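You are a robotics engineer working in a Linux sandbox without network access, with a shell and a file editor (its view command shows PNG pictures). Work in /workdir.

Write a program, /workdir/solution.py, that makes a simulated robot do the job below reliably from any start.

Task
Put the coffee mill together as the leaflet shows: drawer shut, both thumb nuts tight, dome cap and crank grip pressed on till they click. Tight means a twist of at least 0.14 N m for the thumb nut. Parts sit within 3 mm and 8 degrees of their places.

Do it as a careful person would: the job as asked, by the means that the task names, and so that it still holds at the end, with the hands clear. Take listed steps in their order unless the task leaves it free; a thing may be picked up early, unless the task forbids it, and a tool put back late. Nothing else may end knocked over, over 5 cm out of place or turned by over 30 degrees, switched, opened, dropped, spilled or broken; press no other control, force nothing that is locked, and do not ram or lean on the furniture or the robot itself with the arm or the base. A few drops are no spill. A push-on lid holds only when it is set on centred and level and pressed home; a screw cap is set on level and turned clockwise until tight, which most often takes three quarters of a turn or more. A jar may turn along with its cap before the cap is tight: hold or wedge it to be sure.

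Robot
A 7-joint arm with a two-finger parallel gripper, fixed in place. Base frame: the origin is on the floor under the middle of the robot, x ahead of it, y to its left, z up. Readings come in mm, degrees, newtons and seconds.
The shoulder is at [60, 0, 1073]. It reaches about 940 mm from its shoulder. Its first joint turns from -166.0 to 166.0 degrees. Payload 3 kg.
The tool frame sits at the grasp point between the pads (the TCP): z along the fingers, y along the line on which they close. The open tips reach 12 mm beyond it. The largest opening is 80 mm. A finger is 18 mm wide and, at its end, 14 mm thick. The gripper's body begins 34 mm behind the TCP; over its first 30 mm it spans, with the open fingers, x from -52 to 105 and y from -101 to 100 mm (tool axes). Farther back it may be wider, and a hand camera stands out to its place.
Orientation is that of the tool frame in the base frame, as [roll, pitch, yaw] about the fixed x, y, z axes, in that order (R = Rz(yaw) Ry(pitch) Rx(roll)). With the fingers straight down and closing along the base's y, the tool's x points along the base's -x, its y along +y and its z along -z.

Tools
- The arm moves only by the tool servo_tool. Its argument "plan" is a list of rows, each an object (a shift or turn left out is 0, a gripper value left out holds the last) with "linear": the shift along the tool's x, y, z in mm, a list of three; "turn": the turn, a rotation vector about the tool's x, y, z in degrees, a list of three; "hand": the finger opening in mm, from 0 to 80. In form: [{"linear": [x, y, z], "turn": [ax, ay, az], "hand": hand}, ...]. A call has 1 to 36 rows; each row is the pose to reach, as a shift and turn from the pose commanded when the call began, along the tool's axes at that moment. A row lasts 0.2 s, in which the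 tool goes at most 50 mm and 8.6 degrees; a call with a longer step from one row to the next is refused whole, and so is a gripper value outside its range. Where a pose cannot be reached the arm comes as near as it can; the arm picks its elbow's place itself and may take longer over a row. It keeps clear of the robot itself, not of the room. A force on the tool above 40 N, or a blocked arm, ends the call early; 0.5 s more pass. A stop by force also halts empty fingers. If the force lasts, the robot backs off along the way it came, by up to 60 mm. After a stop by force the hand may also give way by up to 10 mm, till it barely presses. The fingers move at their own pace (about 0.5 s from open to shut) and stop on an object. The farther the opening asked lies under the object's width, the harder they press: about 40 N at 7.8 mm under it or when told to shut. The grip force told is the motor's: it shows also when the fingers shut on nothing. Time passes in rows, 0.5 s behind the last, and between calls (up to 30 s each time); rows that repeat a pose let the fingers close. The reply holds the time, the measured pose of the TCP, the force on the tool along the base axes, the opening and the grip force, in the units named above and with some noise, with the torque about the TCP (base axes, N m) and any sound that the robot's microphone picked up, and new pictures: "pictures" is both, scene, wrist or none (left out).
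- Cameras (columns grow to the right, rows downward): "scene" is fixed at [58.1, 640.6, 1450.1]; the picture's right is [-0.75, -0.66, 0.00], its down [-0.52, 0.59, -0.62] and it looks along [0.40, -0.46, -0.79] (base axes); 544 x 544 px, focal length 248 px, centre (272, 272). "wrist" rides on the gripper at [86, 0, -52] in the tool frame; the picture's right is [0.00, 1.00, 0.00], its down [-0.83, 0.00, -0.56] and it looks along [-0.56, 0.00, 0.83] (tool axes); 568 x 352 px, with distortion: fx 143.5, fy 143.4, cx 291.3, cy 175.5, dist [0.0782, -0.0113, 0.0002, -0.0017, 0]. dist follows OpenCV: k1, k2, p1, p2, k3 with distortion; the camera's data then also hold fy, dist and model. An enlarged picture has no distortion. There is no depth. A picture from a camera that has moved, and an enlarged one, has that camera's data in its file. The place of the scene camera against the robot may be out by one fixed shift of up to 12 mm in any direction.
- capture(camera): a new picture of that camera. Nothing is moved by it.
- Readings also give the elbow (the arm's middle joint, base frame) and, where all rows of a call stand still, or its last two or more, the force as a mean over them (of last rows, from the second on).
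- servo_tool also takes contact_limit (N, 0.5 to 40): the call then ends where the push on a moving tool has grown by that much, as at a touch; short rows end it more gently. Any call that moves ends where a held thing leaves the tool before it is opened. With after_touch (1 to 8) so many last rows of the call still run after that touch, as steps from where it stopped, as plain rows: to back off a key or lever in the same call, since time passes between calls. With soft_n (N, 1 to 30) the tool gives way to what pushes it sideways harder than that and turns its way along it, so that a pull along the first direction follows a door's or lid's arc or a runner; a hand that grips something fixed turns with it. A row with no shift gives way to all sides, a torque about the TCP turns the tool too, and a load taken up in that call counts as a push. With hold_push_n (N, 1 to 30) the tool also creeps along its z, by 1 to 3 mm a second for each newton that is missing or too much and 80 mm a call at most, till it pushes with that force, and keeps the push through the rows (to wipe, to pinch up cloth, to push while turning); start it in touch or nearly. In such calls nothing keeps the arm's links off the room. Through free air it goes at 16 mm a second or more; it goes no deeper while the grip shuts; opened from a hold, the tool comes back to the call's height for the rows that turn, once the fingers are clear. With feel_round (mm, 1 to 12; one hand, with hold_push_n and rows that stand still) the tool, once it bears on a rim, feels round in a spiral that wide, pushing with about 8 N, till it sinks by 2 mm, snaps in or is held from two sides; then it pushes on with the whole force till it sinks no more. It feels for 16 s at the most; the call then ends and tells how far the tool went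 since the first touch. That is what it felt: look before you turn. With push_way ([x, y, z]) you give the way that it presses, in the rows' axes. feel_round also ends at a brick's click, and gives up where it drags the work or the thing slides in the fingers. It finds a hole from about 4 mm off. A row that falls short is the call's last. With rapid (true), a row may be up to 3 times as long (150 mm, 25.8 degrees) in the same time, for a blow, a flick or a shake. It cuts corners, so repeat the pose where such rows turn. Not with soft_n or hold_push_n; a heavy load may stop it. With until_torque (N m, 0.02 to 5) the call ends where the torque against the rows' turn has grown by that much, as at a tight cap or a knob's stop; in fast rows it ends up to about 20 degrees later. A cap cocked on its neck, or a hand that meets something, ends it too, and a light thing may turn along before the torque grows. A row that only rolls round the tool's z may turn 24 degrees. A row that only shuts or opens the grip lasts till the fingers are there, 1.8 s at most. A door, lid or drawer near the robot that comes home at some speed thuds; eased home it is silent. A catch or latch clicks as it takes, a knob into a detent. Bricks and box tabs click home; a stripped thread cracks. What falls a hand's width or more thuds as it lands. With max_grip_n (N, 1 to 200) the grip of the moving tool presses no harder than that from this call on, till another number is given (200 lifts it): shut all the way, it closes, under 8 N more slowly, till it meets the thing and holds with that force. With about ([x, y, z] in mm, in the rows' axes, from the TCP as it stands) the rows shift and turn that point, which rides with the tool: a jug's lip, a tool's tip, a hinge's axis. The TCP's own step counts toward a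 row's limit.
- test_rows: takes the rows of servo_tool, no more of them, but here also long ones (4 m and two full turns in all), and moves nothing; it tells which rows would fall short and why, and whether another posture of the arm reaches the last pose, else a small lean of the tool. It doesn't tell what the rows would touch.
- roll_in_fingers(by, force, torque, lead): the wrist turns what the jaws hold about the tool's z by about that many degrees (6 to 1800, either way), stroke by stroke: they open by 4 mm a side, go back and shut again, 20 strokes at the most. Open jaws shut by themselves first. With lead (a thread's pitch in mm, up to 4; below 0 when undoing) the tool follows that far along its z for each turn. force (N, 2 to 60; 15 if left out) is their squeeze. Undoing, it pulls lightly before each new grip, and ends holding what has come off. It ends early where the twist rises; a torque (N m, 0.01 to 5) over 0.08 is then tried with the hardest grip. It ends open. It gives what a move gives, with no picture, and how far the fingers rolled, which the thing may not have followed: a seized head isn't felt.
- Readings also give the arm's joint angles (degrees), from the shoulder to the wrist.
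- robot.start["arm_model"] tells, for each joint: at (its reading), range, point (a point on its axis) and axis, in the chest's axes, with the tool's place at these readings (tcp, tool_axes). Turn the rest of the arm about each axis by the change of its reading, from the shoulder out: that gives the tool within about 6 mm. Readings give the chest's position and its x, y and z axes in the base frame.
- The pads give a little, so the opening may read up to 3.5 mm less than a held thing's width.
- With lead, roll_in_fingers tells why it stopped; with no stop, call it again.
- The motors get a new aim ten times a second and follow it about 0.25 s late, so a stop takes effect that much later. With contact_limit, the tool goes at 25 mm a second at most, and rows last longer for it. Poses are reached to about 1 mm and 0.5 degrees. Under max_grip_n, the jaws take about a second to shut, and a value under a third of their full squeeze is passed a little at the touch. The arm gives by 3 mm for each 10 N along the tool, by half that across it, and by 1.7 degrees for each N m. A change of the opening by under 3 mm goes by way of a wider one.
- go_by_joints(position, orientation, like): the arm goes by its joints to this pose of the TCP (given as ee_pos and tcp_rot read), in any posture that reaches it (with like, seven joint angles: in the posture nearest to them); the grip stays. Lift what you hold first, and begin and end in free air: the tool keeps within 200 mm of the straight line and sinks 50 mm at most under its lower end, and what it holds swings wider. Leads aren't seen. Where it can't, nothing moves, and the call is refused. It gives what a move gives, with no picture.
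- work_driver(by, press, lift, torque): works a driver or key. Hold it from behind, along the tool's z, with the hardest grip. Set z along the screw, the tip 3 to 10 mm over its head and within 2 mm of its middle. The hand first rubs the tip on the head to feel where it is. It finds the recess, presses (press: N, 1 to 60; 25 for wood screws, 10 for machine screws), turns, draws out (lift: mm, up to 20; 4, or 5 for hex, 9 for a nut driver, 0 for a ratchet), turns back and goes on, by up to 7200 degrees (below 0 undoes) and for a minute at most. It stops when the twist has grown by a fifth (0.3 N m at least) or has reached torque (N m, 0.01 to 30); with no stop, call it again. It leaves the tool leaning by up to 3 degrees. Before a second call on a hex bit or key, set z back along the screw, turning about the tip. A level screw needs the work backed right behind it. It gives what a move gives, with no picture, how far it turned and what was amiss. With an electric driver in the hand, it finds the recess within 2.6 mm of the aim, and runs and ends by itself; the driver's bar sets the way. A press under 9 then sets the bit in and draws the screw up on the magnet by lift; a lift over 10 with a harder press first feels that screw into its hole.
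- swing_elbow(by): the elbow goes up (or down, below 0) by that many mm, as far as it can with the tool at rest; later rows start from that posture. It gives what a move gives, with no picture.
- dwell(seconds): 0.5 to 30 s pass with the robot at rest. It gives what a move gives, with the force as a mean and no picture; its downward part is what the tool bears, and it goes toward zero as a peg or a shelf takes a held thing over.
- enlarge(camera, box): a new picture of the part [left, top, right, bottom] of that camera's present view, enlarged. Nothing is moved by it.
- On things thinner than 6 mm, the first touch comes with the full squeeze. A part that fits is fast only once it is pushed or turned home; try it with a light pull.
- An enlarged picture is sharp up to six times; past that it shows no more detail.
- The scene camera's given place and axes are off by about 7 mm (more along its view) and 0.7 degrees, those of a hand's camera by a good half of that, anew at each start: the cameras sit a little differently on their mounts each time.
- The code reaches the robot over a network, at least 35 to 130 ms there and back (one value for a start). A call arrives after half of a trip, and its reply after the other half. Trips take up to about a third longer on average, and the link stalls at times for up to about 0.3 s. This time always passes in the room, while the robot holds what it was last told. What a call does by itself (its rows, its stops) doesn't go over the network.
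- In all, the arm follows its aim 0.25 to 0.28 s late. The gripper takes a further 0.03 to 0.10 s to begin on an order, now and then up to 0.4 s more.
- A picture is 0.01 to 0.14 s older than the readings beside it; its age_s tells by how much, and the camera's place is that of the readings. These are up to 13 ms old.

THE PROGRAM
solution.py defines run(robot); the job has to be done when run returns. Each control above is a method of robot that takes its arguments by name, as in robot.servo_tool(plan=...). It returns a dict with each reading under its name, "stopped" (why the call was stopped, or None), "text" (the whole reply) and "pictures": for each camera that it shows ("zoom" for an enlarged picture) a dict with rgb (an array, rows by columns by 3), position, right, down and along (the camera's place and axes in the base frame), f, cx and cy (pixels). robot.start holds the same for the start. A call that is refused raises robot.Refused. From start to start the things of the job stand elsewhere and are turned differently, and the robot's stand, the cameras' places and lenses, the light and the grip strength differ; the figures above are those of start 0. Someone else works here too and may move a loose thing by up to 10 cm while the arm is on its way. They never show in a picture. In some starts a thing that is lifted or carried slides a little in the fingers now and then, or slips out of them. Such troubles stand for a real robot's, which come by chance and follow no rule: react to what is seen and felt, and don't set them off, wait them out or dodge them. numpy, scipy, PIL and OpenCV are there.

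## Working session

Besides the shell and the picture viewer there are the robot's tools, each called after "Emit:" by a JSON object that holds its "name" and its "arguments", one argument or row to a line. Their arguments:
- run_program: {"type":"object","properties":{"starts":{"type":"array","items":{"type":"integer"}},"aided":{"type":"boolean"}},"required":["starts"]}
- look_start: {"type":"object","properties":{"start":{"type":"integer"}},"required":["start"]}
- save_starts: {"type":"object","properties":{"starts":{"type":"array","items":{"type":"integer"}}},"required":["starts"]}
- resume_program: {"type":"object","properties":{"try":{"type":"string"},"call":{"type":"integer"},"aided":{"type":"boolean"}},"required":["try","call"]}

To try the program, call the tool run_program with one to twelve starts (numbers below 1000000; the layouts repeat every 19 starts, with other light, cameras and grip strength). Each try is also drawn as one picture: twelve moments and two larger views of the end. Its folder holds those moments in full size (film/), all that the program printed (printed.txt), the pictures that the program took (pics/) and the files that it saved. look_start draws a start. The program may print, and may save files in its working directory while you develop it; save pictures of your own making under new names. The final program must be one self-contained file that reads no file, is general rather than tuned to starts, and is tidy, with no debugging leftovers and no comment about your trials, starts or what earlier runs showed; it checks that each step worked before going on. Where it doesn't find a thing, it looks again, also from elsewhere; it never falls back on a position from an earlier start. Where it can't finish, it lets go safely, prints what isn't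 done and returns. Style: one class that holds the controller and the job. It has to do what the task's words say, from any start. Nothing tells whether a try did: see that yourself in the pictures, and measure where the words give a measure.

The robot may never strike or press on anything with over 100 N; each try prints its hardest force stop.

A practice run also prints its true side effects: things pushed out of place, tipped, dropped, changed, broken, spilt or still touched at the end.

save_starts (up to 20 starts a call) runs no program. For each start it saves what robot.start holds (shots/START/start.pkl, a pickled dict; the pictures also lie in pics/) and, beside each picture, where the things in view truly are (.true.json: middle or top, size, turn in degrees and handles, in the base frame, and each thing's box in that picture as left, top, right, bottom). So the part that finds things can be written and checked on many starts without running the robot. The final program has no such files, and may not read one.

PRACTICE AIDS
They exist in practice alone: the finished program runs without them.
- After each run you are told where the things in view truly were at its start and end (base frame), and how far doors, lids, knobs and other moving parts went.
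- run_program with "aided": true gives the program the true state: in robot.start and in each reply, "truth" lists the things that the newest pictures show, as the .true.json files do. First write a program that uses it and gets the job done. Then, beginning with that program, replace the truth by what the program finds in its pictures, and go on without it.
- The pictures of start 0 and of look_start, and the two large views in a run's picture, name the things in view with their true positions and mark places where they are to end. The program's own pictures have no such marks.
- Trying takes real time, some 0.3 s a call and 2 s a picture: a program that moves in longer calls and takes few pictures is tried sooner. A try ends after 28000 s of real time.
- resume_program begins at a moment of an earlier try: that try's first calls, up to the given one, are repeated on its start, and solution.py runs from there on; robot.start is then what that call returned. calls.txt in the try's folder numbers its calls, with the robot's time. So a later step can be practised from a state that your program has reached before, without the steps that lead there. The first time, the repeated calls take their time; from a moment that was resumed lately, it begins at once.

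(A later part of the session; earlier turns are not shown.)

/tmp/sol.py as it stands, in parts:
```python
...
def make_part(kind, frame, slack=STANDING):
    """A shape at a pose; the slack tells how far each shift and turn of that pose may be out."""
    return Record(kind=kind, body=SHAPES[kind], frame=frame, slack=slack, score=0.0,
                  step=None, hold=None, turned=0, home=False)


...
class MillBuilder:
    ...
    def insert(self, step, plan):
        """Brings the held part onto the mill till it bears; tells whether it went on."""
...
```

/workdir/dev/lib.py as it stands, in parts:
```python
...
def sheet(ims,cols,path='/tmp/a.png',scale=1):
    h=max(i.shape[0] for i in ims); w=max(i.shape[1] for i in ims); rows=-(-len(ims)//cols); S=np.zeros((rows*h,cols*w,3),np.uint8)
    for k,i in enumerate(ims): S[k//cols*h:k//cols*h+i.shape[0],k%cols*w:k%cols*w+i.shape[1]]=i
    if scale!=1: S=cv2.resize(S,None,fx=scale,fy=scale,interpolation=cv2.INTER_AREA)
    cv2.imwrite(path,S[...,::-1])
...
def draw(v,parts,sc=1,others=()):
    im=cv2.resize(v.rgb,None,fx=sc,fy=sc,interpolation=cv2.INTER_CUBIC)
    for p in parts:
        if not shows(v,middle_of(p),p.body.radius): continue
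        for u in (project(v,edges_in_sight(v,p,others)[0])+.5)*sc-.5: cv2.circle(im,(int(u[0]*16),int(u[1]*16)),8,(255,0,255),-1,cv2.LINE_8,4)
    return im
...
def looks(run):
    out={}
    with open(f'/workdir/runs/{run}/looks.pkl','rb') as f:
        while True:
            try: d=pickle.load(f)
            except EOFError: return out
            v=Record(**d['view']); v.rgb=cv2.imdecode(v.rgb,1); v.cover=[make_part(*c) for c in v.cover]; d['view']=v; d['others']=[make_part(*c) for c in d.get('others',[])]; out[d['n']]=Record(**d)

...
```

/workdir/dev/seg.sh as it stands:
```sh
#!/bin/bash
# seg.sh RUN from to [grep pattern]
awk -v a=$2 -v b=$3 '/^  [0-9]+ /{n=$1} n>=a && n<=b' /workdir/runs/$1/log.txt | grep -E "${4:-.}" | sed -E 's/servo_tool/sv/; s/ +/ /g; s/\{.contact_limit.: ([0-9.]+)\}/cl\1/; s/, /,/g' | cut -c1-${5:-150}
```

```bash
cd /workdir && cat dev/lk.py dev/h_log.py dev/lib.py dev/build.py; dev/seg.sh 035_start105 850 885 '.' 220
```

```text
import sys; sys.path.insert(0,'/workdir/dev')
from lib import *
# usage: lk.py cols scale RUN:n,n,.. ...
ims=[]
for a in sys.argv[3:]:
  r,ns=a.split(':'); L=looks(r)
  for n in map(int,ns.split(',')):
    n=max(k for k in L if k<=n); d=L[n]; im=draw(d.view,[make_part(d.kind,d.after)],1,d.others)[::-1,::-1].copy(); cv2.putText(im,f'{r[9:]}:{n}',(4,18),0,.6,(255,0,0),2); ims.append(im)
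sheet(ims,int(sys.argv[1]),scale=float(sys.argv[2]))
import pickle,time,traceback,os
np.set_printoptions(precision=2,suppress=True,linewidth=220)
LOG=open('log.txt','w',buffering=1)
TN={'coffee mill case':'case','burr ring':'ring','mill spindle':'spindle','bean hopper':'hopper','spindle sleeve':'sleeve','setting wheel':'wheel','mill crank':'crank','mill drawer':'drawer','thumb nut':'nut','dome cap':'cap','crank grip':'grip','parts block':'block'}
def note(*a): print(*[f'{x:.2f}' if isinstance(x,float) else x for x in a],file=LOG)
MillBuilder.note=staticmethod(note)
class Proxy:
    def __init__(s,robot,n=0): s.r=robot; s.n=n; s.start=robot.start; s.Refused=robot.Refused; s.truth=[]
    def __getattr__(s,k):
        def call(**kw):
            r=getattr(s.r,k)(**kw); s.n+=1
            if r.get('truth'): s.truth=r['truth']
            LAST.n,LAST.truth=s.n,s.truth
            if k not in('enlarge','capture','test_rows'):
                note(' ',s.n,k,len(kw.get('plan',())),{a:b for a,b in kw.items() if a not in('plan','position','orientation','like')} or '',r['clock'],r['ee_pos'],'F',r['ft_force'],'M',r['moment'][2],'o',r['opening'],'q',*np.rint(r['joint angles']).astype(int),str(r['stopped'] or '').replace('the force on the tool changed by as much as was asked','TOUCH').replace('stopped in ','')[:200],'HEARD '+str(r['heard']) if r.get('heard') else '')
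            elif r.get('heard'): note(' ',s.n,k,'HEARD',r['heard'])
            return r
        return call
LAST=Record(n=0,truth=[],view=None)
def keep(tag,v,**k):
    v=dict(vars(v)); v.pop('tones'); v['rgb']=cv2.imencode('.png',v['rgb'])[1]; v['cover']=[(o.kind,o.frame) for o in v['cover']]
    pickle.dump(dict(tag=tag,n=LAST.n,view=v,truth=LAST.truth,**k),open('looks.pkl','ab'))
def watch():
    zm=MillBuilder.zoom
    def zoom(b,*a): LAST.view=zm(b,*a); return LAST.view
    MillBuilder.zoom=zoom
    g=globals(); tr=g['track']
    def track(part,views,others,*a):
        f=part.frame; ok=tr(part,views,others,*a)
        if len(views)==1: keep('track',views[0],kind=part.kind,before=f,after=part.frame,slack=part.slack,others=[(o.kind,o.frame) for o in others],score=part.score)
        note('   track',LAST.n,part.kind,len(views),ok,float(part.score),(part.frame-f)[:3,3],turn_between(f,part.frame)); return ok
    g['track']=track
    ch=MillBuilder.check_hold
    def check_hold(b,*a):
        f=b.in_hand; r=ch(b,*a); p=b.load()[0]; keep('hold',LAST.view,kind=p.kind,before=f,after=b.in_hand,tool=b.tool)
        t=[x for x in b.robot.truth if TN.get(x['name'])==p.kind and 'centre' in x]; t=min(t,key=lambda x:norm(middle_of(p)-x['centre'])) if t else None
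        note('   hold',b.robot.n,p.kind,float(b.held.score),(b.in_hand-f)[:3,3],turn_between(f,b.in_hand),*(['true-est',t['centre']-middle_of(p),'tilt',t.get('tilt'),float(tilt(p.frame))] if t else [])); return r
    MillBuilder.check_hold=check_hold
def save_state(b,tag):
    d={k:v for k,v in vars(b).items() if k not in('robot','parts','held','reading','station_shifts')}
    d['parts']=[{k:(LEAFLET.index(v) if False else [i for i,s in enumerate(LEAFLET) if s is v][0] if k=='step' and v else v) for k,v in vars(p).items() if k!='body'} for p in b.parts]
    d['held']=[i for i,p in enumerate(b.parts) if p is b.held]; d['n']=b.robot.n
    pickle.dump(d,open(f'state_{b.robot.n}.pkl','wb')); note('STATE',b.robot.n,tag)
def load_state(robot,path):
    d=pickle.load(open(path,'rb')); b=MillBuilder.__new__(MillBuilder); vars(b).update(d); b.robot=Proxy(robot,d['n'])
    b.parts=[Record(**p,body=SHAPES[p['kind']]) for p in d['parts']]
    for p in b.parts: vars(p).setdefault('turned',0); p.step=None if p.step is None else LEAFLET[p.step]
    b.held=b.parts[d['held'][0]] if d['held'] else None; b.reading=b.robot.dwell(seconds=.5); b.aim=d.get('aim',b.tool); return b
import glob,pickle,sys,json,time
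sys.path.insert(0,'/workdir/dev')
import build; open("/tmp/sol.py","w").write(build.source()); exec(compile(build.source(),"/tmp/sol.py","exec"))
np.set_printoptions(precision=2,suppress=True,linewidth=200)
NAMES={'coffee mill case':'case','burr ring':'ring','mill spindle':'spindle','bean hopper':'hopper','spindle sleeve':'sleeve','setting wheel':'wheel','mill crank':'crank','mill drawer':'drawer','thumb nut':'nut','dome cap':'cap','crank grip':'grip','parts block':'block'}
def sheet(ims,cols,path='/tmp/a.png',scale=1):
    h=max(i.shape[0] for i in ims); w=max(i.shape[1] for i in ims); rows=-(-len(ims)//cols); S=np.zeros((rows*h,cols*w,3),np.uint8)
    for k,i in enumerate(ims): S[k//cols*h:k//cols*h+i.shape[0],k%cols*w:k%cols*w+i.shape[1]]=i
    if scale!=1: S=cv2.resize(S,None,fx=scale,fy=scale,interpolation=cv2.INTER_AREA)
    cv2.imwrite(path,S[...,::-1])
def toolof(r): return pose(r['ee_pos'],Rotation.from_euler('xyz',r['tcp_rot'],degrees=True).as_rotvec(degrees=True))
def survey(s):
    D=pickle.load(open(sorted(glob.glob(f'/workdir/runs/*_start{s}/survey.pkl'))[-1],'rb')); V=[]
    for e in D['log']:
        v=make_view(e['pic']); v.rep=e['rep']; v.station=e['station']; v.opening=v.rep['opening']; V.append(v)
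    return V,D['truth'],D['start']
def truepart(t):
    k=NAMES[t['name']]; T=pose(t['centre'][:2]+[t['foot_top_z'][0]],[0,0,t['yaw']])
    if k=='crank': T=T@pose((-37.5,0,0))
    p=make_part(k,T); p.truth=t; return p
def trueparts(T):
    out=[]
    for t in T:
        if t['name'] in NAMES and not any(p.truth['name']==t['name'] and norm(np.subtract(p.truth['centre'],t['centre']))<6 for p in out): out.append(truepart(t))
    return out
def draw(v,parts,sc=1,others=()):
    im=cv2.resize(v.rgb,None,fx=sc,fy=sc,interpolation=cv2.INTER_CUBIC)
    for p in parts:
        if not shows(v,middle_of(p),p.body.radius): continue
        for u in (project(v,edges_in_sight(v,p,others)[0])+.5)*sc-.5: cv2.circle(im,(int(u[0]*16),int(u[1]*16)),8,(255,0,255),-1,cv2.LINE_8,4)
    return im
def calibrated(s):
    V,T,st=survey(s); c,L=pickle.load(open('/workdir/dev/cal.pkl','rb'))[s]
    for v in V: v.frame=v.told@c
    return V,[make_part(k,f) for k,f in L],st
def crops(V,p,n=8,size=150,mm=None,over=True,others=()):
    out=[]
    for v in V:
        u=project(v,middle_of(p))
        if shows(v,middle_of(p),0):
            h=(mm or 1.5*p.body.radius)*pixels_per_mm(v,middle_of(p)); k=size/2/h; M=np.array([[k,0,size/2-k*u[0]],[0,k,size/2-k*u[1]]]); im=cv2.warpAffine(v.rgb,M,(size,size),flags=cv2.INTER_CUBIC)
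            if over:
                for q in project(v,edges_in_sight(v,p,others)[0])*k+M[:,2]:
                    if 0<=q.min() and q.max()<size-1: im[int(q[1]+.5),int(q[0]+.5)]=(255,0,255)
            out.append(im[::-1,::-1])
    return (out+[np.zeros((size,size,3),np.uint8)]*n)[:n]
def pixels_per_mm(view, point): return view.focal / max((point - view.frame[:3, 3]) @ view.frame[:3, 2], 1)

def runview(run,n):
    import os
    F=sorted(glob.glob(f'/workdir/runs/{run}/pics/*zoom.png'),key=lambda f:int(os.path.basename(f).split('_')[0]))
    C=[int(l.split()[0]) for l in open(f'/workdir/runs/{run}/calls.txt') if 'enlarge' in l]; f=dict(zip(C[::-1],F[::-1]))[n]
    j=json.load(open(f[:-3]+'json')); j['rgb']=cv2.imread(f)[...,::-1]; return make_view(j)

def looks(run):
    out={}
    with open(f'/workdir/runs/{run}/looks.pkl','rb') as f:
        while True:
            try: d=pickle.load(f)
            except EOFError: return out
            v=Record(**d['view']); v.rgb=cv2.imdecode(v.rgb,1); v.cover=[make_part(*c) for c in v.cover]; d['view']=v; d['others']=[make_part(*c) for c in d.get('others',[])]; out[d['n']]=Record(**d)

def fk(am,q):
    P=np.array(am['point']+[am['tcp']])+[0,0,1073]; A=np.array(am['axis']); R=np.array(am['tool_axes']).T
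    for i in range(7):
        r=Rotation.from_rotvec(unit(A[i])*(q[i]-am['at'][i]),degrees=True).as_matrix(); P[i:]=(P[i:]-P[i])@r.T+P[i]; A[i:]=A[i:]@r.T; R=r@R
    return P,A,pose(P[7],Rotation.from_matrix(R).as_rotvec(degrees=True))

def runviews(run,n):
    out=[]
    for d in pickle.load(open(f'/workdir/runs/{run}/views_{n}.pkl','rb')):
        v=Record(**d); v.rgb=cv2.imdecode(v.rgb,1); v.cover=[make_part(*c) for c in v.cover]
        v.tones=tones_of(v.rgb); out.append(v)
    return out
def runstate(run,n):
    d=pickle.load(open(f'/workdir/runs/{run}/state_{n}.pkl','rb')); b=MillBuilder.__new__(MillBuilder); vars(b).update(d)
    b.parts=[Record(**p,body=SHAPES[p['kind']]) for p in d['parts']]
    for p in b.parts: p.step=None if p.step is None else LEAFLET[p.step]
    b.held=b.parts[d['held'][0]] if d['held'] else None; b.note=lambda *a:None
    b.reading=dict(opening=80,ee_pos=b.aim[:3,3],tcp_rot=Rotation.from_matrix(b.aim[:3,:3]).as_euler('xyz',degrees=True)); return b
import glob,sys
def source(): return ''.join(open(f).read() for f in sorted(glob.glob('/workdir/src/*.py')))
if __name__=='__main__':
    s=source()
    if not sys.argv[1:]: s=''.join(l for l in s.splitlines(True) if 'self.note(' not in l)
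    for h in sys.argv[1:]: s+='\n\n'+open(f'/workdir/dev/{h}.py').read()
    compile(s,'solution.py','exec'); open('/workdir/solution.py','w').write(s); print(len(s.splitlines()),'lines')
 850 sv 2 1133.20 [566.3,284.3,957.6] F [-0.5,-0.1,0.0] M -0.01 o 79.70 q 22 14 8 119 -2 48 82 
 track 851 hopper 1 True 0.74 [-0.18 0.01 0.01] [0. 0. 0.01]
 track 852 crank 1 True 0.60 [-0.08 -0.2 0.12] [ 0.11 -0.1 0.22]
inspect crank 0.60 [ 0.16 -0.15 -0.68] [ 0.11 -0.1 0.22]
STATE 852 cap
 853 sv 3 1135.80 [566.3,284.3,957.6] F [0.5,-0.4,0.3] M -0.01 o 32.50 q 22 14 8 119 -2 48 82 
 854 sv 15 1139.50 [208.5,324.7,959.5] F [0.1,0.7,-0.2] M 0.00 o 32.50 q 39 -15 25 149 11 63 6 
 855 sv 6 1141.30 [208.8,323.4,795.2] F [-0.1,0.0,-0.4] M -0.02 o 32.50 q 38 13 24 152 -2 34 15 
 track 856 cap 1 True 0.74 [ 0.73 0.56 -0.01] [-0. 0. 0.03]
 857 sv 2 1142.50 [211.0,323.9,794.9] F [-0.1,0.0,0.0] M 0.03 o 32.50 q 38 14 24 151 -2 34 15 
 858 sv 15 cl4 1146.50 [211.0,323.2,754.5] F [0.0,-0.1,1.6] M -0.02 o 32.50 q 40 22 20 150 -8 28 18 row 15: TOUCH; the commanded pose now lies on the row's line,as far along as the tool got 
 track 859 cap 1 True 0.80 [-0.24 -0.26 0.04] [ 0. -0. -0.]
 860 sv 2 1147.70 [211.3,323.3,756.0] F [-1.2,0.0,0.6] M 0.00 o 32.50 q 40 21 20 150 -8 28 18 
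 861 sv 3 1149.00 [211.3,323.2,755.9] F [0.0,0.1,0.1] M -0.07 o 17.60 q 40 21 20 150 -8 28 18 
 862 sv 7 1151.10 [210.4,323.2,780.3] F [0.0,0.0,-0.9] M -0.02 o 17.60 q 38 16 23 151 -5 31 16 
hyp 0.50 0.62 [-7.83 -0.15 3.82] [ -0.03 -30.87 0.02]
 hold 863 cap 0.62 [-11.61 -0.32 1.33] [ -0.02 -30.87 0.03] true-est [-4.98 -4.18 6.23] tilt 0 30.87
 864 sv 8 1153.90 [209.0,323.9,988.0] F [0.3,0.6,0.3] M -0.01 o 17.60 q 37 -18 26 147 12 68 4 
 865 sv 14 1157.30 [568.2,285.2,986.2] F [-0.3,0.0,-0.6] M -0.03 o 17.60 q 16 41 9 72 15 111 27 
 track 866 hopper 1 True 0.70 [-0.33 0.17 -0. ] [0. 0. 0.07]
hyp 0.58 0.58 [-6.5 0.21 4.87] [ -0.07 -11.33 -0.01]
 hold 867 cap 0.58 [-0.02 -0.09 -0.01] [-0.01 -0. 0. ] true-est [-2.31 0.23 7.66] tilt 32 0.30
 868 sv 13 cl8 1161.20 [569.0,283.6,951.6] F [-0.8,-0.5,0.5] M 0.01 o 17.60 q 16 43 9 74 15 107 26 
hyp 0.66 0.71 [-3. 0.03 2. ] [ 0.05 -2.41 0.17]
 hold 869 cap 0.66 [ 0.01 -0.14 0. ] [-0. -0. -0.01] true-est [-2.27 0.89 7.65] tilt 32 0.39
 track 870 hopper 1 True 0.71 [0.18 0.11 0.01] [0. 0. 0.02]
 871 sv 2 1162.80 [568.6,284.3,947.9] F [-0.2,-0.8,-0.2] M 0.01 o 17.60 q 16 44 9 73 15 108 26 
 872 sv 9 cl5 1164.90 [568.4,284.5,942.1] F [0.1,-0.3,0.9] M -0.01 o 17.60 q 16 44 9 74 15 107 26 row 8: TOUCH; the commanded pose now lies on the row's line,as far along as the tool got 
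 873 sv 5 cl5 1166.30 [568.7,284.8,942.1] F [-0.3,0.4,0.5] M -0.01 o 17.60 q 16 44 9 74 15 106 26 row 4: TOUCH; the commanded pose now lies on the row's line,as far along as the tool got 
short cap 3.57 [0. 0. 0.]
 874 sv 4 1167.70 [567.6,285.0,950.7] F [0.6,0.9,-0.7] M -0.03 o 17.60 q 16 44 9 74 15 107 26 
 875 sv 3 1170.00 [567.9,283.4,985.7] F [0.3,0.6,1.0] M -0.01 o 17.60 q 16 42 9 72 15 111 27 
 track 876 hopper 1 True 0.70 [-0.04 -0.13 0.01] [0. 0. 0.01]
hyp 0.57 0.52 [-5.99 -0.05 4.46] [ 0.01 -8.39 0.04]
 hold 877 cap 0.57 [-0.01 0.1 -0. ] [-0.01 -0. -0.04] true-est [-2.16 0.92 7.47] tilt 33 0.28
 878 sv 13 cl8 1173.80 [567.2,285.0,951.4] F [-0.2,-0.2,0.2] M -0.03 o 17.60 q 16 43 9 74 15 107 26 
hyp 0.58 0.63 [-6.55 -0.07 4.93] [ 0.01 -11.52 -0.04]
 hold 879 cap 0.58 [-0.04 0.07 -0.01] [ 0. -0. 0.07] true-est [-2.55 0.76 7.84] tilt 32 0.28
 track 880 hopper 1 True 0.72 [ 0.03 -0.09 0. ] [0. 0. 0.]
 881 sv 2 1175.50 [567.3,285.0,949.2] F [0.3,-1.2,-0.2] M 0.01 o 17.60 q 16 44 9 74 15 107 26 
 882 sv 10 cl5 1177.80 [568.1,284.2,942.0] F [-0.8,0.8,1.0] M 0.00 o 17.60 q 16 44 9 74 15 107 25 row 8: TOUCH; the commanded pose now lies on the row's line,as far along as the tool got 
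 883 sv 5 cl5 1179.00 [567.8,284.5,942.0] F [0.8,-0.8,1.2] M -0.03 o 17.60 q 16 44 9 74 15 107 25 row 3: TOUCH; the commanded pose now lies on the row's line,as far along as the tool got 
short cap 3.47 [0. 0. 0.]
 884 sv 3 1180.40 [567.5,283.1,942.0] F [0.6,0.2,0.2] M 0.01 o 26.40 q 16 44 9 75 15 106 26 HEARD thud
 885 sv 7 1182.40 [567.8,283.6,992.1] F [0.1,-0.1,0.6] M -0.03 o 26.40 q 15 41 9 72 16 111 27 
```

```bash
cd /workdir && cat src/b_shapes.py src/g_hand.py; sed -n 1,60p src/e_finding.py
```

```text
# ---------------------------------------------------------------- the kit

STUDS = [(46, 46, 80), (-46, -46, 80)]
CRANK_THROW = 75.5
CRANK_DROOP = 3.3
CRANK_SAG = pose((0, 0, 0.6), (0, CRANK_DROOP, 0))
DRAWER_LEFT_OUT = 22
THREAD_PITCH = 1
NUT_TORQUE, LEAST_NUT_TORQUE = 0.21, 0.17
PRESS_FORCE = 16

SHAPES = dict(
    case=shape(3, box((-68, 68), (-68, 68), (0, 16), "walnut"),
               box((-59.9, 59.9), (-59.9, 59.9), (16, 79.8), "walnut"),
               box((-29, 29), (-59.9, 30), (16, 50), "walnut", cut=True),
               box((-25, 25), (-60.3, -59.9), (52.4, 66), "brass"),
               lathe([(0, 58), (4.5, 58), (4.5, 68), (19.6, 68), (19.6, 80), (0, 80)], "any", cut=True),
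               *[lathe([(0, 0), (3, 0), (3, 12.5), (2, 14), (0, 14)], "brass", at=stud) for stud in STUDS]),
    block=shape(4, box((-85, 85), (-60, 60), (0, 14), "beech")),
    hopper=shape(2, box((-58, 58), (-58, 58), (0.3, 3.7), "brass"),
                 lathe([(20, 3.7), (23.5, 3.7), (23.5, 12), (28.7, 25), (29.4, 51), (28.9, 52), (27, 52), (26.5, 26),
                        (20, 13)], "brass"),
                 lathe([(4.4, 42), (9.5, 42), (9.5, 58), (4.4, 58)], "brass"),
                 box((-28, -8), (-4, 4), (47.5, 50.8), "brass"), box((8, 28), (-4, 4), (47.5, 50.8), "brass"),
                 *[lathe([(0, 0), (radius, 0), (radius, 3.7), (0, 3.7)], "any", at=(x, y, 0), cut=True)
                   for x, y, radius in ((46, 46, 3.8), (-46, -46, 3.8), (0, 0, 20))]),
    drawer=shape(2, box((-27.9, 27.9), (-32, 56), (0, 31.9), "beech"),
                 box((-28.3, 28.3), (-40, -32), (0, 35.4), "beech"),
                 box((-24.1, 24.1), (-32, 52), (4, 31.9), "beech", cut=True),
                 lathe([(0, 0), (2.3, 0), (2.3, 6), (8, 9.5), (8, 13.3), (5.2, 15.7), (0, 16)], "brass",
                       at=(0, -40, 18), turn=(90, 0, 0))),
    spindle=shape(1.5, lathe([(0, 0), (4, 0), (4, 9.3), (11.5, 9.3), (11.5, 14), (5.6, 30), (4, 30), (4, 122.8),
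                              (2.8, 124), (0, 124)], "nickel")),
    crank=shape(1.5, box((8, 68), (-6, 6), (0, 5), "iron"),
                lathe([(4.3, 0), (9.9, 0), (9.9, 15.7), (5.2, 16), (4.3, 15)], "iron"),
                lathe([(0, 0), (9.5, 0), (9.5, 5.4), (0, 5.4)], "iron", at=(CRANK_THROW, 0, 0)),
                lathe([(0, 5.4), (3.8, 5.4), (3.8, 18.5), (3, 19.5), (0, 19.5)], "any", at=(CRANK_THROW, 0, 0))),
    grip=shape(1, lathe([(0, 0), (8.9, 0), (8.9, 14.5), (13, 21.6), (13.3, 31.3), (10, 36.5), (0, 39)], "beech")),
    nut=shape(1, lathe([(3.25, 1), (4.35, 0), (6.7, 0), (6.7, 6.9), (9.95, 6.9), (9.95, 18), (4.35, 18), (3.25, 17)],
                       "brass")),
    ring=shape(1.5, lathe([(13.1, 2), (15, 0), (18, 0), (19, 1), (19, 20), (18, 21), (15, 21), (13.1, 19)], "steel")),
    wheel=shape(1.5, lathe([(4.3, 1), (5.3, 0), (16.4, 0), (16.8, 1), (16.8, 8), (16.4, 9), (5.3, 9), (4.3, 8)],
                           "steel")),
    sleeve=shape(1, lathe([(4.3, 1), (5.3, 0), (9, 0.5), (9, 11.5), (5.3, 12), (4.3, 11)], "nylon")),
    cap=shape(1, lathe([(0, 0), (9.5, 0), (9.5, 9), (9.1, 9.4), (8.8, 11.1), (7.6, 13.4), (4.8, 16.2), (0, 17.2)],
                       "steel")),
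    pads=shape(0.7, box((-8.1, 8.7), (-6.9, 6.9), (-5.9, 9.2), "iron"),
               box((7.9, 8.7), (-8.35, 8.35), (-5.9, 9.2), "iron")),
    finger=shape(6, box((-9.5, 9.5), (-0.5, 14), (-7.5, 10.5), "any"), box((-10, 10), (5, 20), (-14, -7.5), "any"),
                 box((-11, 11), (10, 27), (-37, -14), "any"), box((-21, 21), (-45, 100), (-60, -30), "any")),
)

KIT = ("case", "hopper", "block", "drawer", "crank", "spindle", "grip", "wheel", "ring", "nut", "nut", "sleeve", "cap")
NAMES = dict(block="parts block", ring="burr ring", nut="thumb nut", wheel="setting wheel", cap="dome cap",
             grip="crank grip")

# Width at which a part is gripped, and the heights on it under which the finger tips may not go.
HOLDS = dict(case=(40.4, [70.5]), drawer=(56.5, [22]), ring=(38, [13]), spindle=(7.8, [95, 45]), hopper=(58.5, [33]),
             nut=(20.6, [7.5]), sleeve=(18, [2]), wheel=(33.6, [1]), crank=(19.8, [1.5]), cap=(18.8, [1]),
             grip=(26.5, [17]))


def leaflet_step(kind, seat, entry, proud=0, sway=1, droop=0):
    """In the case's frame: where a part sits, and how far from there it first meets the mill.

    Till it is fastened it stands proud of that seat, and the play in the parts under it lets it sway sideways."""
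    return Record(kind=kind, seat=pose(seat, (0, droop, 0)), entry=np.array(entry, float), proud=proud, sway=sway)


LEAFLET = [
    leaflet_step("drawer", (0, -28, 16), (0, -88, 0)),
    leaflet_step("ring", (0, 0, 68), (0, 0, 12)),
    leaflet_step("spindle", (0, 0, 59.3), (0, 0, 30), sway=2),
    leaflet_step("hopper", (0, 0, 80), (0, 0, 103)),
    *[leaflet_step("nut", (x, y, 84), (0, 0, 10), proud=6) for x, y, _ in STUDS],
    leaflet_step("sleeve", (0, 0, 138), (0, 0, 45), sway=2),
    leaflet_step("wheel", (0, 0, 150.3), (0, 0, 33), sway=2),
    leaflet_step("crank", (0, 0, 159), (0, 0, 24), sway=3),
    leaflet_step("cap", (0, 0, 176), (0, 0, 7), proud=1.7, sway=3),
    leaflet_step("grip", (CRANK_THROW + 0.3, 0, 159.8), (0.8, 0, 15), sway=8, droop=CRANK_DROOP),
]


# ---------------------------------------------------------------- the hand

DOWN = pose(turn=(0, 180, 0))


def hand_pose(position, heading, lean=0):
    """Fingers down with the camera looking along the heading; a lean tips the fingers that way."""
    return pose(position, (0, 0, heading)) @ pose(turn=(0, -lean, 0)) @ DOWN


def heading_of(tools):
    """How far tools are turned about the upright, whatever their lean."""
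    axes = tools @ DOWN
    return np.degrees(np.arctan2(axes[..., 1, 0] - axes[..., 0, 1], axes[..., 0, 0] + axes[..., 1, 1]))


# Boxes in the tool's frame as x, y and z spans, with the gap that each is to keep.
FINGER_BOXES = [(-9.5, 9.5, 0, 14, -8, 12, 1.5), (-10, 10, 0, 21, -17, -8, 2), (-11, 11, 8, 27, -37, -17, 2)]
BODY_BOXES = [(-21, 21, -102, 102, -55, -34, 3), (-30, 30, -102, 102, -100, -55, 3), (-53, -20, -20, 20, -90, -44, 3),
              (76, 106, -16, 16, -82, -50, 6), (20, 90, -8, 8, -110, -68, 4), (-48, 48, -130, 108, -155, -100, 6),
              (-60, 60, -60, 60, -290, -155, 8)]
CORNERS = lattice((-1, 1), (-1, 1), (-1, 1))
UPPER_ARM, FOREARM, FOREARM_SET, WRIST_OFFSET, HAND_LENGTH = 326.6, 392.8, np.radians(12.1), 88, 207
ARM_LENGTH, ARM_RADIUS = 713, 72


@cache
def hand_boxes(opening):
    """Middles, half sizes and gaps of the hand's boxes; the two finger tips come first."""
    rows = np.array([row for row in FINGER_BOXES for _ in range(2)] + BODY_BOXES, float)
    middles, halves = (rows[:, 1:6:2] + rows[:, :6:2]) / 2, (rows[:, 1:6:2] - rows[:, :6:2]) / 2
    middles[:6, 1] = (middles[:6, 1] + opening / 2) * ([1, -1] * 3)
    return middles, halves, rows[:, 6]


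def box_distances(points, middles, halves):
    """For each box, the distance of the nearest point."""
    outside = np.maximum(np.abs(np.ascontiguousarray(points.T) - middles[..., None]) - halves[..., None], 0)
    return np.sqrt(np.einsum("bkn,bkn->bn", outside, outside).min(1, initial=1e4))


def tip_depth(pitch):
    """How far under the grasp point the finger tips end when the hand is pitched."""
    return 12 * np.cos(np.radians(pitch)) + 9.5 * abs(np.sin(np.radians(pitch)))


@cache
def holds_on(kind, fine):
    """Tool poses, in a part's frame, that grip it across its width; the fine set has shallow and off-centre ones."""
    spots = [(*revolve(offset, 0, np.radians(spin))[:2], spin)
             for spin in range(0, 360, 5 if fine else 15) for offset in ((0, -4, 4) if fine else (0,))]
    if kind == "drawer":
        spots = [(0, -31, 90), (0, -31, -90)]
    if kind == "case":
        spots = [(*revolve(39.7, 0, np.radians(side))[:2], side + spin)
                 for side in range(0, 360, 90) for spin in (-90, 90)]
    floors = [floor + rise for floor in HOLDS[kind][1] for rise in ((0, 2.5) if fine and kind != "cap" else (0,))]
    return np.array([hand_pose((x, y, floor + max(3, tip_depth(pitch))), spin, pitch)
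                     for (x, y, spin), floor, pitch in product(spots, floors, range(-180, 180, 6))])


def grasps(part, fine):
    """Tool poses from which the part can be gripped as it lies, with the tips clear of its support."""
    tools = part.frame @ pose(turn=bearing(part.frame[2, :3]) * part.body.round * UP) @ holds_on(part.kind, fine)
    tools = tools[(tools[:, 2, 2] < -0.65) & (np.abs(tools[:, 2, 1]) < 0.45)]
    middles, halves, _ = hand_boxes(HOLDS[part.kind][0] + 12)
    tips = (middles[:2, None] + CORNERS * halves[0]).reshape(-1, 3) @ tools[:, 2, :3].T + tools[:, 2, 3]
    rises = np.maximum(0, cloud_of([part])[:, 2].min() + 1 - tips.min(0))
    tools[:, 2, 3] += rises
    return tools[rises < 9]


def gap_round(body, frame, obstacles):
    """The distance from the box round a body to the nearest obstacle."""
    local = apply(inverse(frame), obstacles)
    return box_distances(local, body.middle[None], (body.high - body.low) / 2)[0]


def in_drawer_way(points):
    """Which points, given in the case's frame, lie where the drawer has to pass."""
    return (np.abs(points - (0, -125, 60)) < (34, 62, 45)).all(1)


# ---------------------------------------------------------------- finding parts

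# Ranges of warmth, greenness and brightness, taken against the table top in the same light.
COLOURS = dict(
    walnut=((0.40, -0.18, -1.9), (0.90, -0.07, -0.25)),
    brass=((0.45, -0.018, -1.7), (1.90, 0.30, 0.80)),
    beech=((0.33, -0.085, -1.5), (0.85, -0.015, 0.50)),
    iron=((-0.10, -0.16, -3.0), (0.15, -0.04, -0.10)),
    steel=((-0.08, -0.15, -0.7), (0.35, -0.04, 0.90)),
    nylon=((0.00, -0.12, -0.8), (0.32, -0.035, 0.90)),
    nickel=((-0.08, -0.15, -0.9), (0.42, -0.035, 0.90)),
)
CELL = 5
LIKELY, SURE = 0.26, 0.36


def has_colour(tones, colour):
    low, high = COLOURS[colour]
    burnt_out = (tones[..., 1] < -0.9) & (colour in ("beech", "steel", "nylon", "nickel"))
    return ((tones > low) & (tones < high)).all(-1) | burnt_out


def colour_votes(part, views, others, tone, only=None):
    """For each sighting of a point on the part's faces, whether it has the part's colour."""
    body, votes = part.body, [np.zeros(0, bool)]
    mirrors_table = (body.colours == "steel") & (body.skin[:, 1] @ part.frame[2, :3] < 0.5)
    chosen = np.flatnonzero(body.colours == only if only else (body.colours != "any") & ~mirrors_table)
    chosen = chosen[::1 + len(chosen) // 500]
    for view in views:
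        if shows(view, middle_of(part), body.radius):
            rays = unit(apply(inverse(part.frame), view.frame[:3, 3]) - body.skin[chosen, 0])
            facing = chosen[(rays * body.skin[chosen, 1]).sum(1) > 0.25]
            points = apply(part.frame, body.skin[facing, 0])
            seen = in_sight(view, points, [part, *others])
            tones, colours = look_up(view.tones, project(view, points[seen])) - tone, body.colours[facing[seen]]
            votes += [has_colour(tones[colours == colour], colour) for colour in set(colours)]
    return np.concatenate(votes)


def rate(part, views, others, tone):
    """How well the views bear the part out, by its edges and its colour."""
    votes = colour_votes(part, views, others, tone)
    part.score = edge_score(part, views, others) * min(1, votes.sum() / (len(votes) + 3) / 0.6)
    return part.score


def past_the_hand(view, pixels):
    """Which pixels show neither the fingers nor what these hold."""
    axes = [np.arange(4.5, size - 5, 8) for size in view.size[::-1]]
    rays = np.pad((lattice(*axes)[:, ::-1] - view.centre) / view.focal, ((0, 0), (0, 1)), constant_values=1)
    return look_up(in_sight(view, apply(view.frame, 300 * rays), []).reshape(*map(len, axes)), (pixels - 4.5) / 8)


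def colour_space(views, tone, frame, low, high):
    """For each colour and each cell of a block of space, the share of the views that show it there."""
    axes = [np.arange(start, end, CELL) for start, end in zip(low, high)]
    points = apply(frame, lattice(*axes))
    counts = np.zeros((len(points), 8), np.uint8)
    for view in views:
        flags = [has_colour(view.tones[::2, ::2] - tone, colour) for colour in COLOURS]
```

```bash
cd /workdir && export OMP_NUM_THREADS=1 OPENBLAS_NUM_THREADS=1 && cat > dev/hl.py <<'E'
import sys; sys.path.insert(0,'/workdir/dev')
from lib import *
# hold looks: raw | before | after
ims=[]
for a in sys.argv[1:]:
  r,ns=a.split(':'); L=looks(r)
  for n in map(int,ns.split(',')):
    d=L[n]
    for ps in ([],[make_part(d.kind,d.before)],[make_part(d.kind,d.after)]):
        ims.append(draw(d.view,ps,1,[])[::-1,::-1].copy())
sheet(ims,3)
E
python3 dev/hl.py 035_start105:863,867; cat dev/holds.py; cat dev/h_a.py
```

```text
import sys,glob,re,collections
num=lambda l:[float(x) for x in re.findall(r'-?\d+\.?\d*(?:e[-+]\d+)?',l)]
D=collections.defaultdict(list)
for d in sorted(glob.glob(f'/workdir/runs/{sys.argv[1]}_start*')):
    for l in open(d+'/log.txt'):
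        w=l.split()
        if w and w[0]=='hold':
            n=num(l); D[w[2]].append(n[1])
            if max(map(abs,n[2:5]))>1 or max(map(abs,n[5:8]))>1.5: print(d.split('start')[1],re.sub(' +',' ',l.strip())[:130])
for k,v in D.items(): print(k,min(v),sorted(v)[len(v)//2],max(v))
def run(robot):
    watch(); b=MillBuilder(Proxy(robot)); ds=MillBuilder.do_step; ts=MillBuilder.take_stock
    def do_step(b,step):
        save_state(b,step.kind)
        try: return ds(b,step)
        except Exception as e: note('TROUBLE',b.robot.n,step.kind,repr(e),' < '.join(f.name for f in traceback.extract_tb(e.__traceback__)[:1:-1])); raise
    def take_stock(b,views):
        ts(b,views); note('STOCK',b.robot.n,*[f'{p.kind[:3]} {p.score:.2f}'+(f'/t{tilt(p.frame):.0f}' if tilt(p.frame)>5 else '') for p in b.parts if not p.step],'MISSING' if b.missing() else '',*b.missing())
        if len(b.shunned)+len(b.missing()) or any(tilt(p.frame)>45 for p in b.parts):
            pickle.dump([{**{k:x for k,x in vars(v).items() if k!='tones'},'rgb':cv2.imencode('.png',v.rgb)[1],'cover':[(o.kind,o.frame) for o in v.cover]} for v in views],open(f'views_{b.robot.n}.pkl','wb')); save_state(b,'stock')
    MillBuilder.do_step=do_step; MillBuilder.take_stock=take_stock
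    try: b.build()
    except Exception as e: note(traceback.format_exc()); print(repr(e))
    b.robot.capture(camera='wrist'); note('END',[(TN[t['name']],t['centre'],t['yaw'],t['tilt']) for t in b.robot.truth if t['name'] in TN])
```

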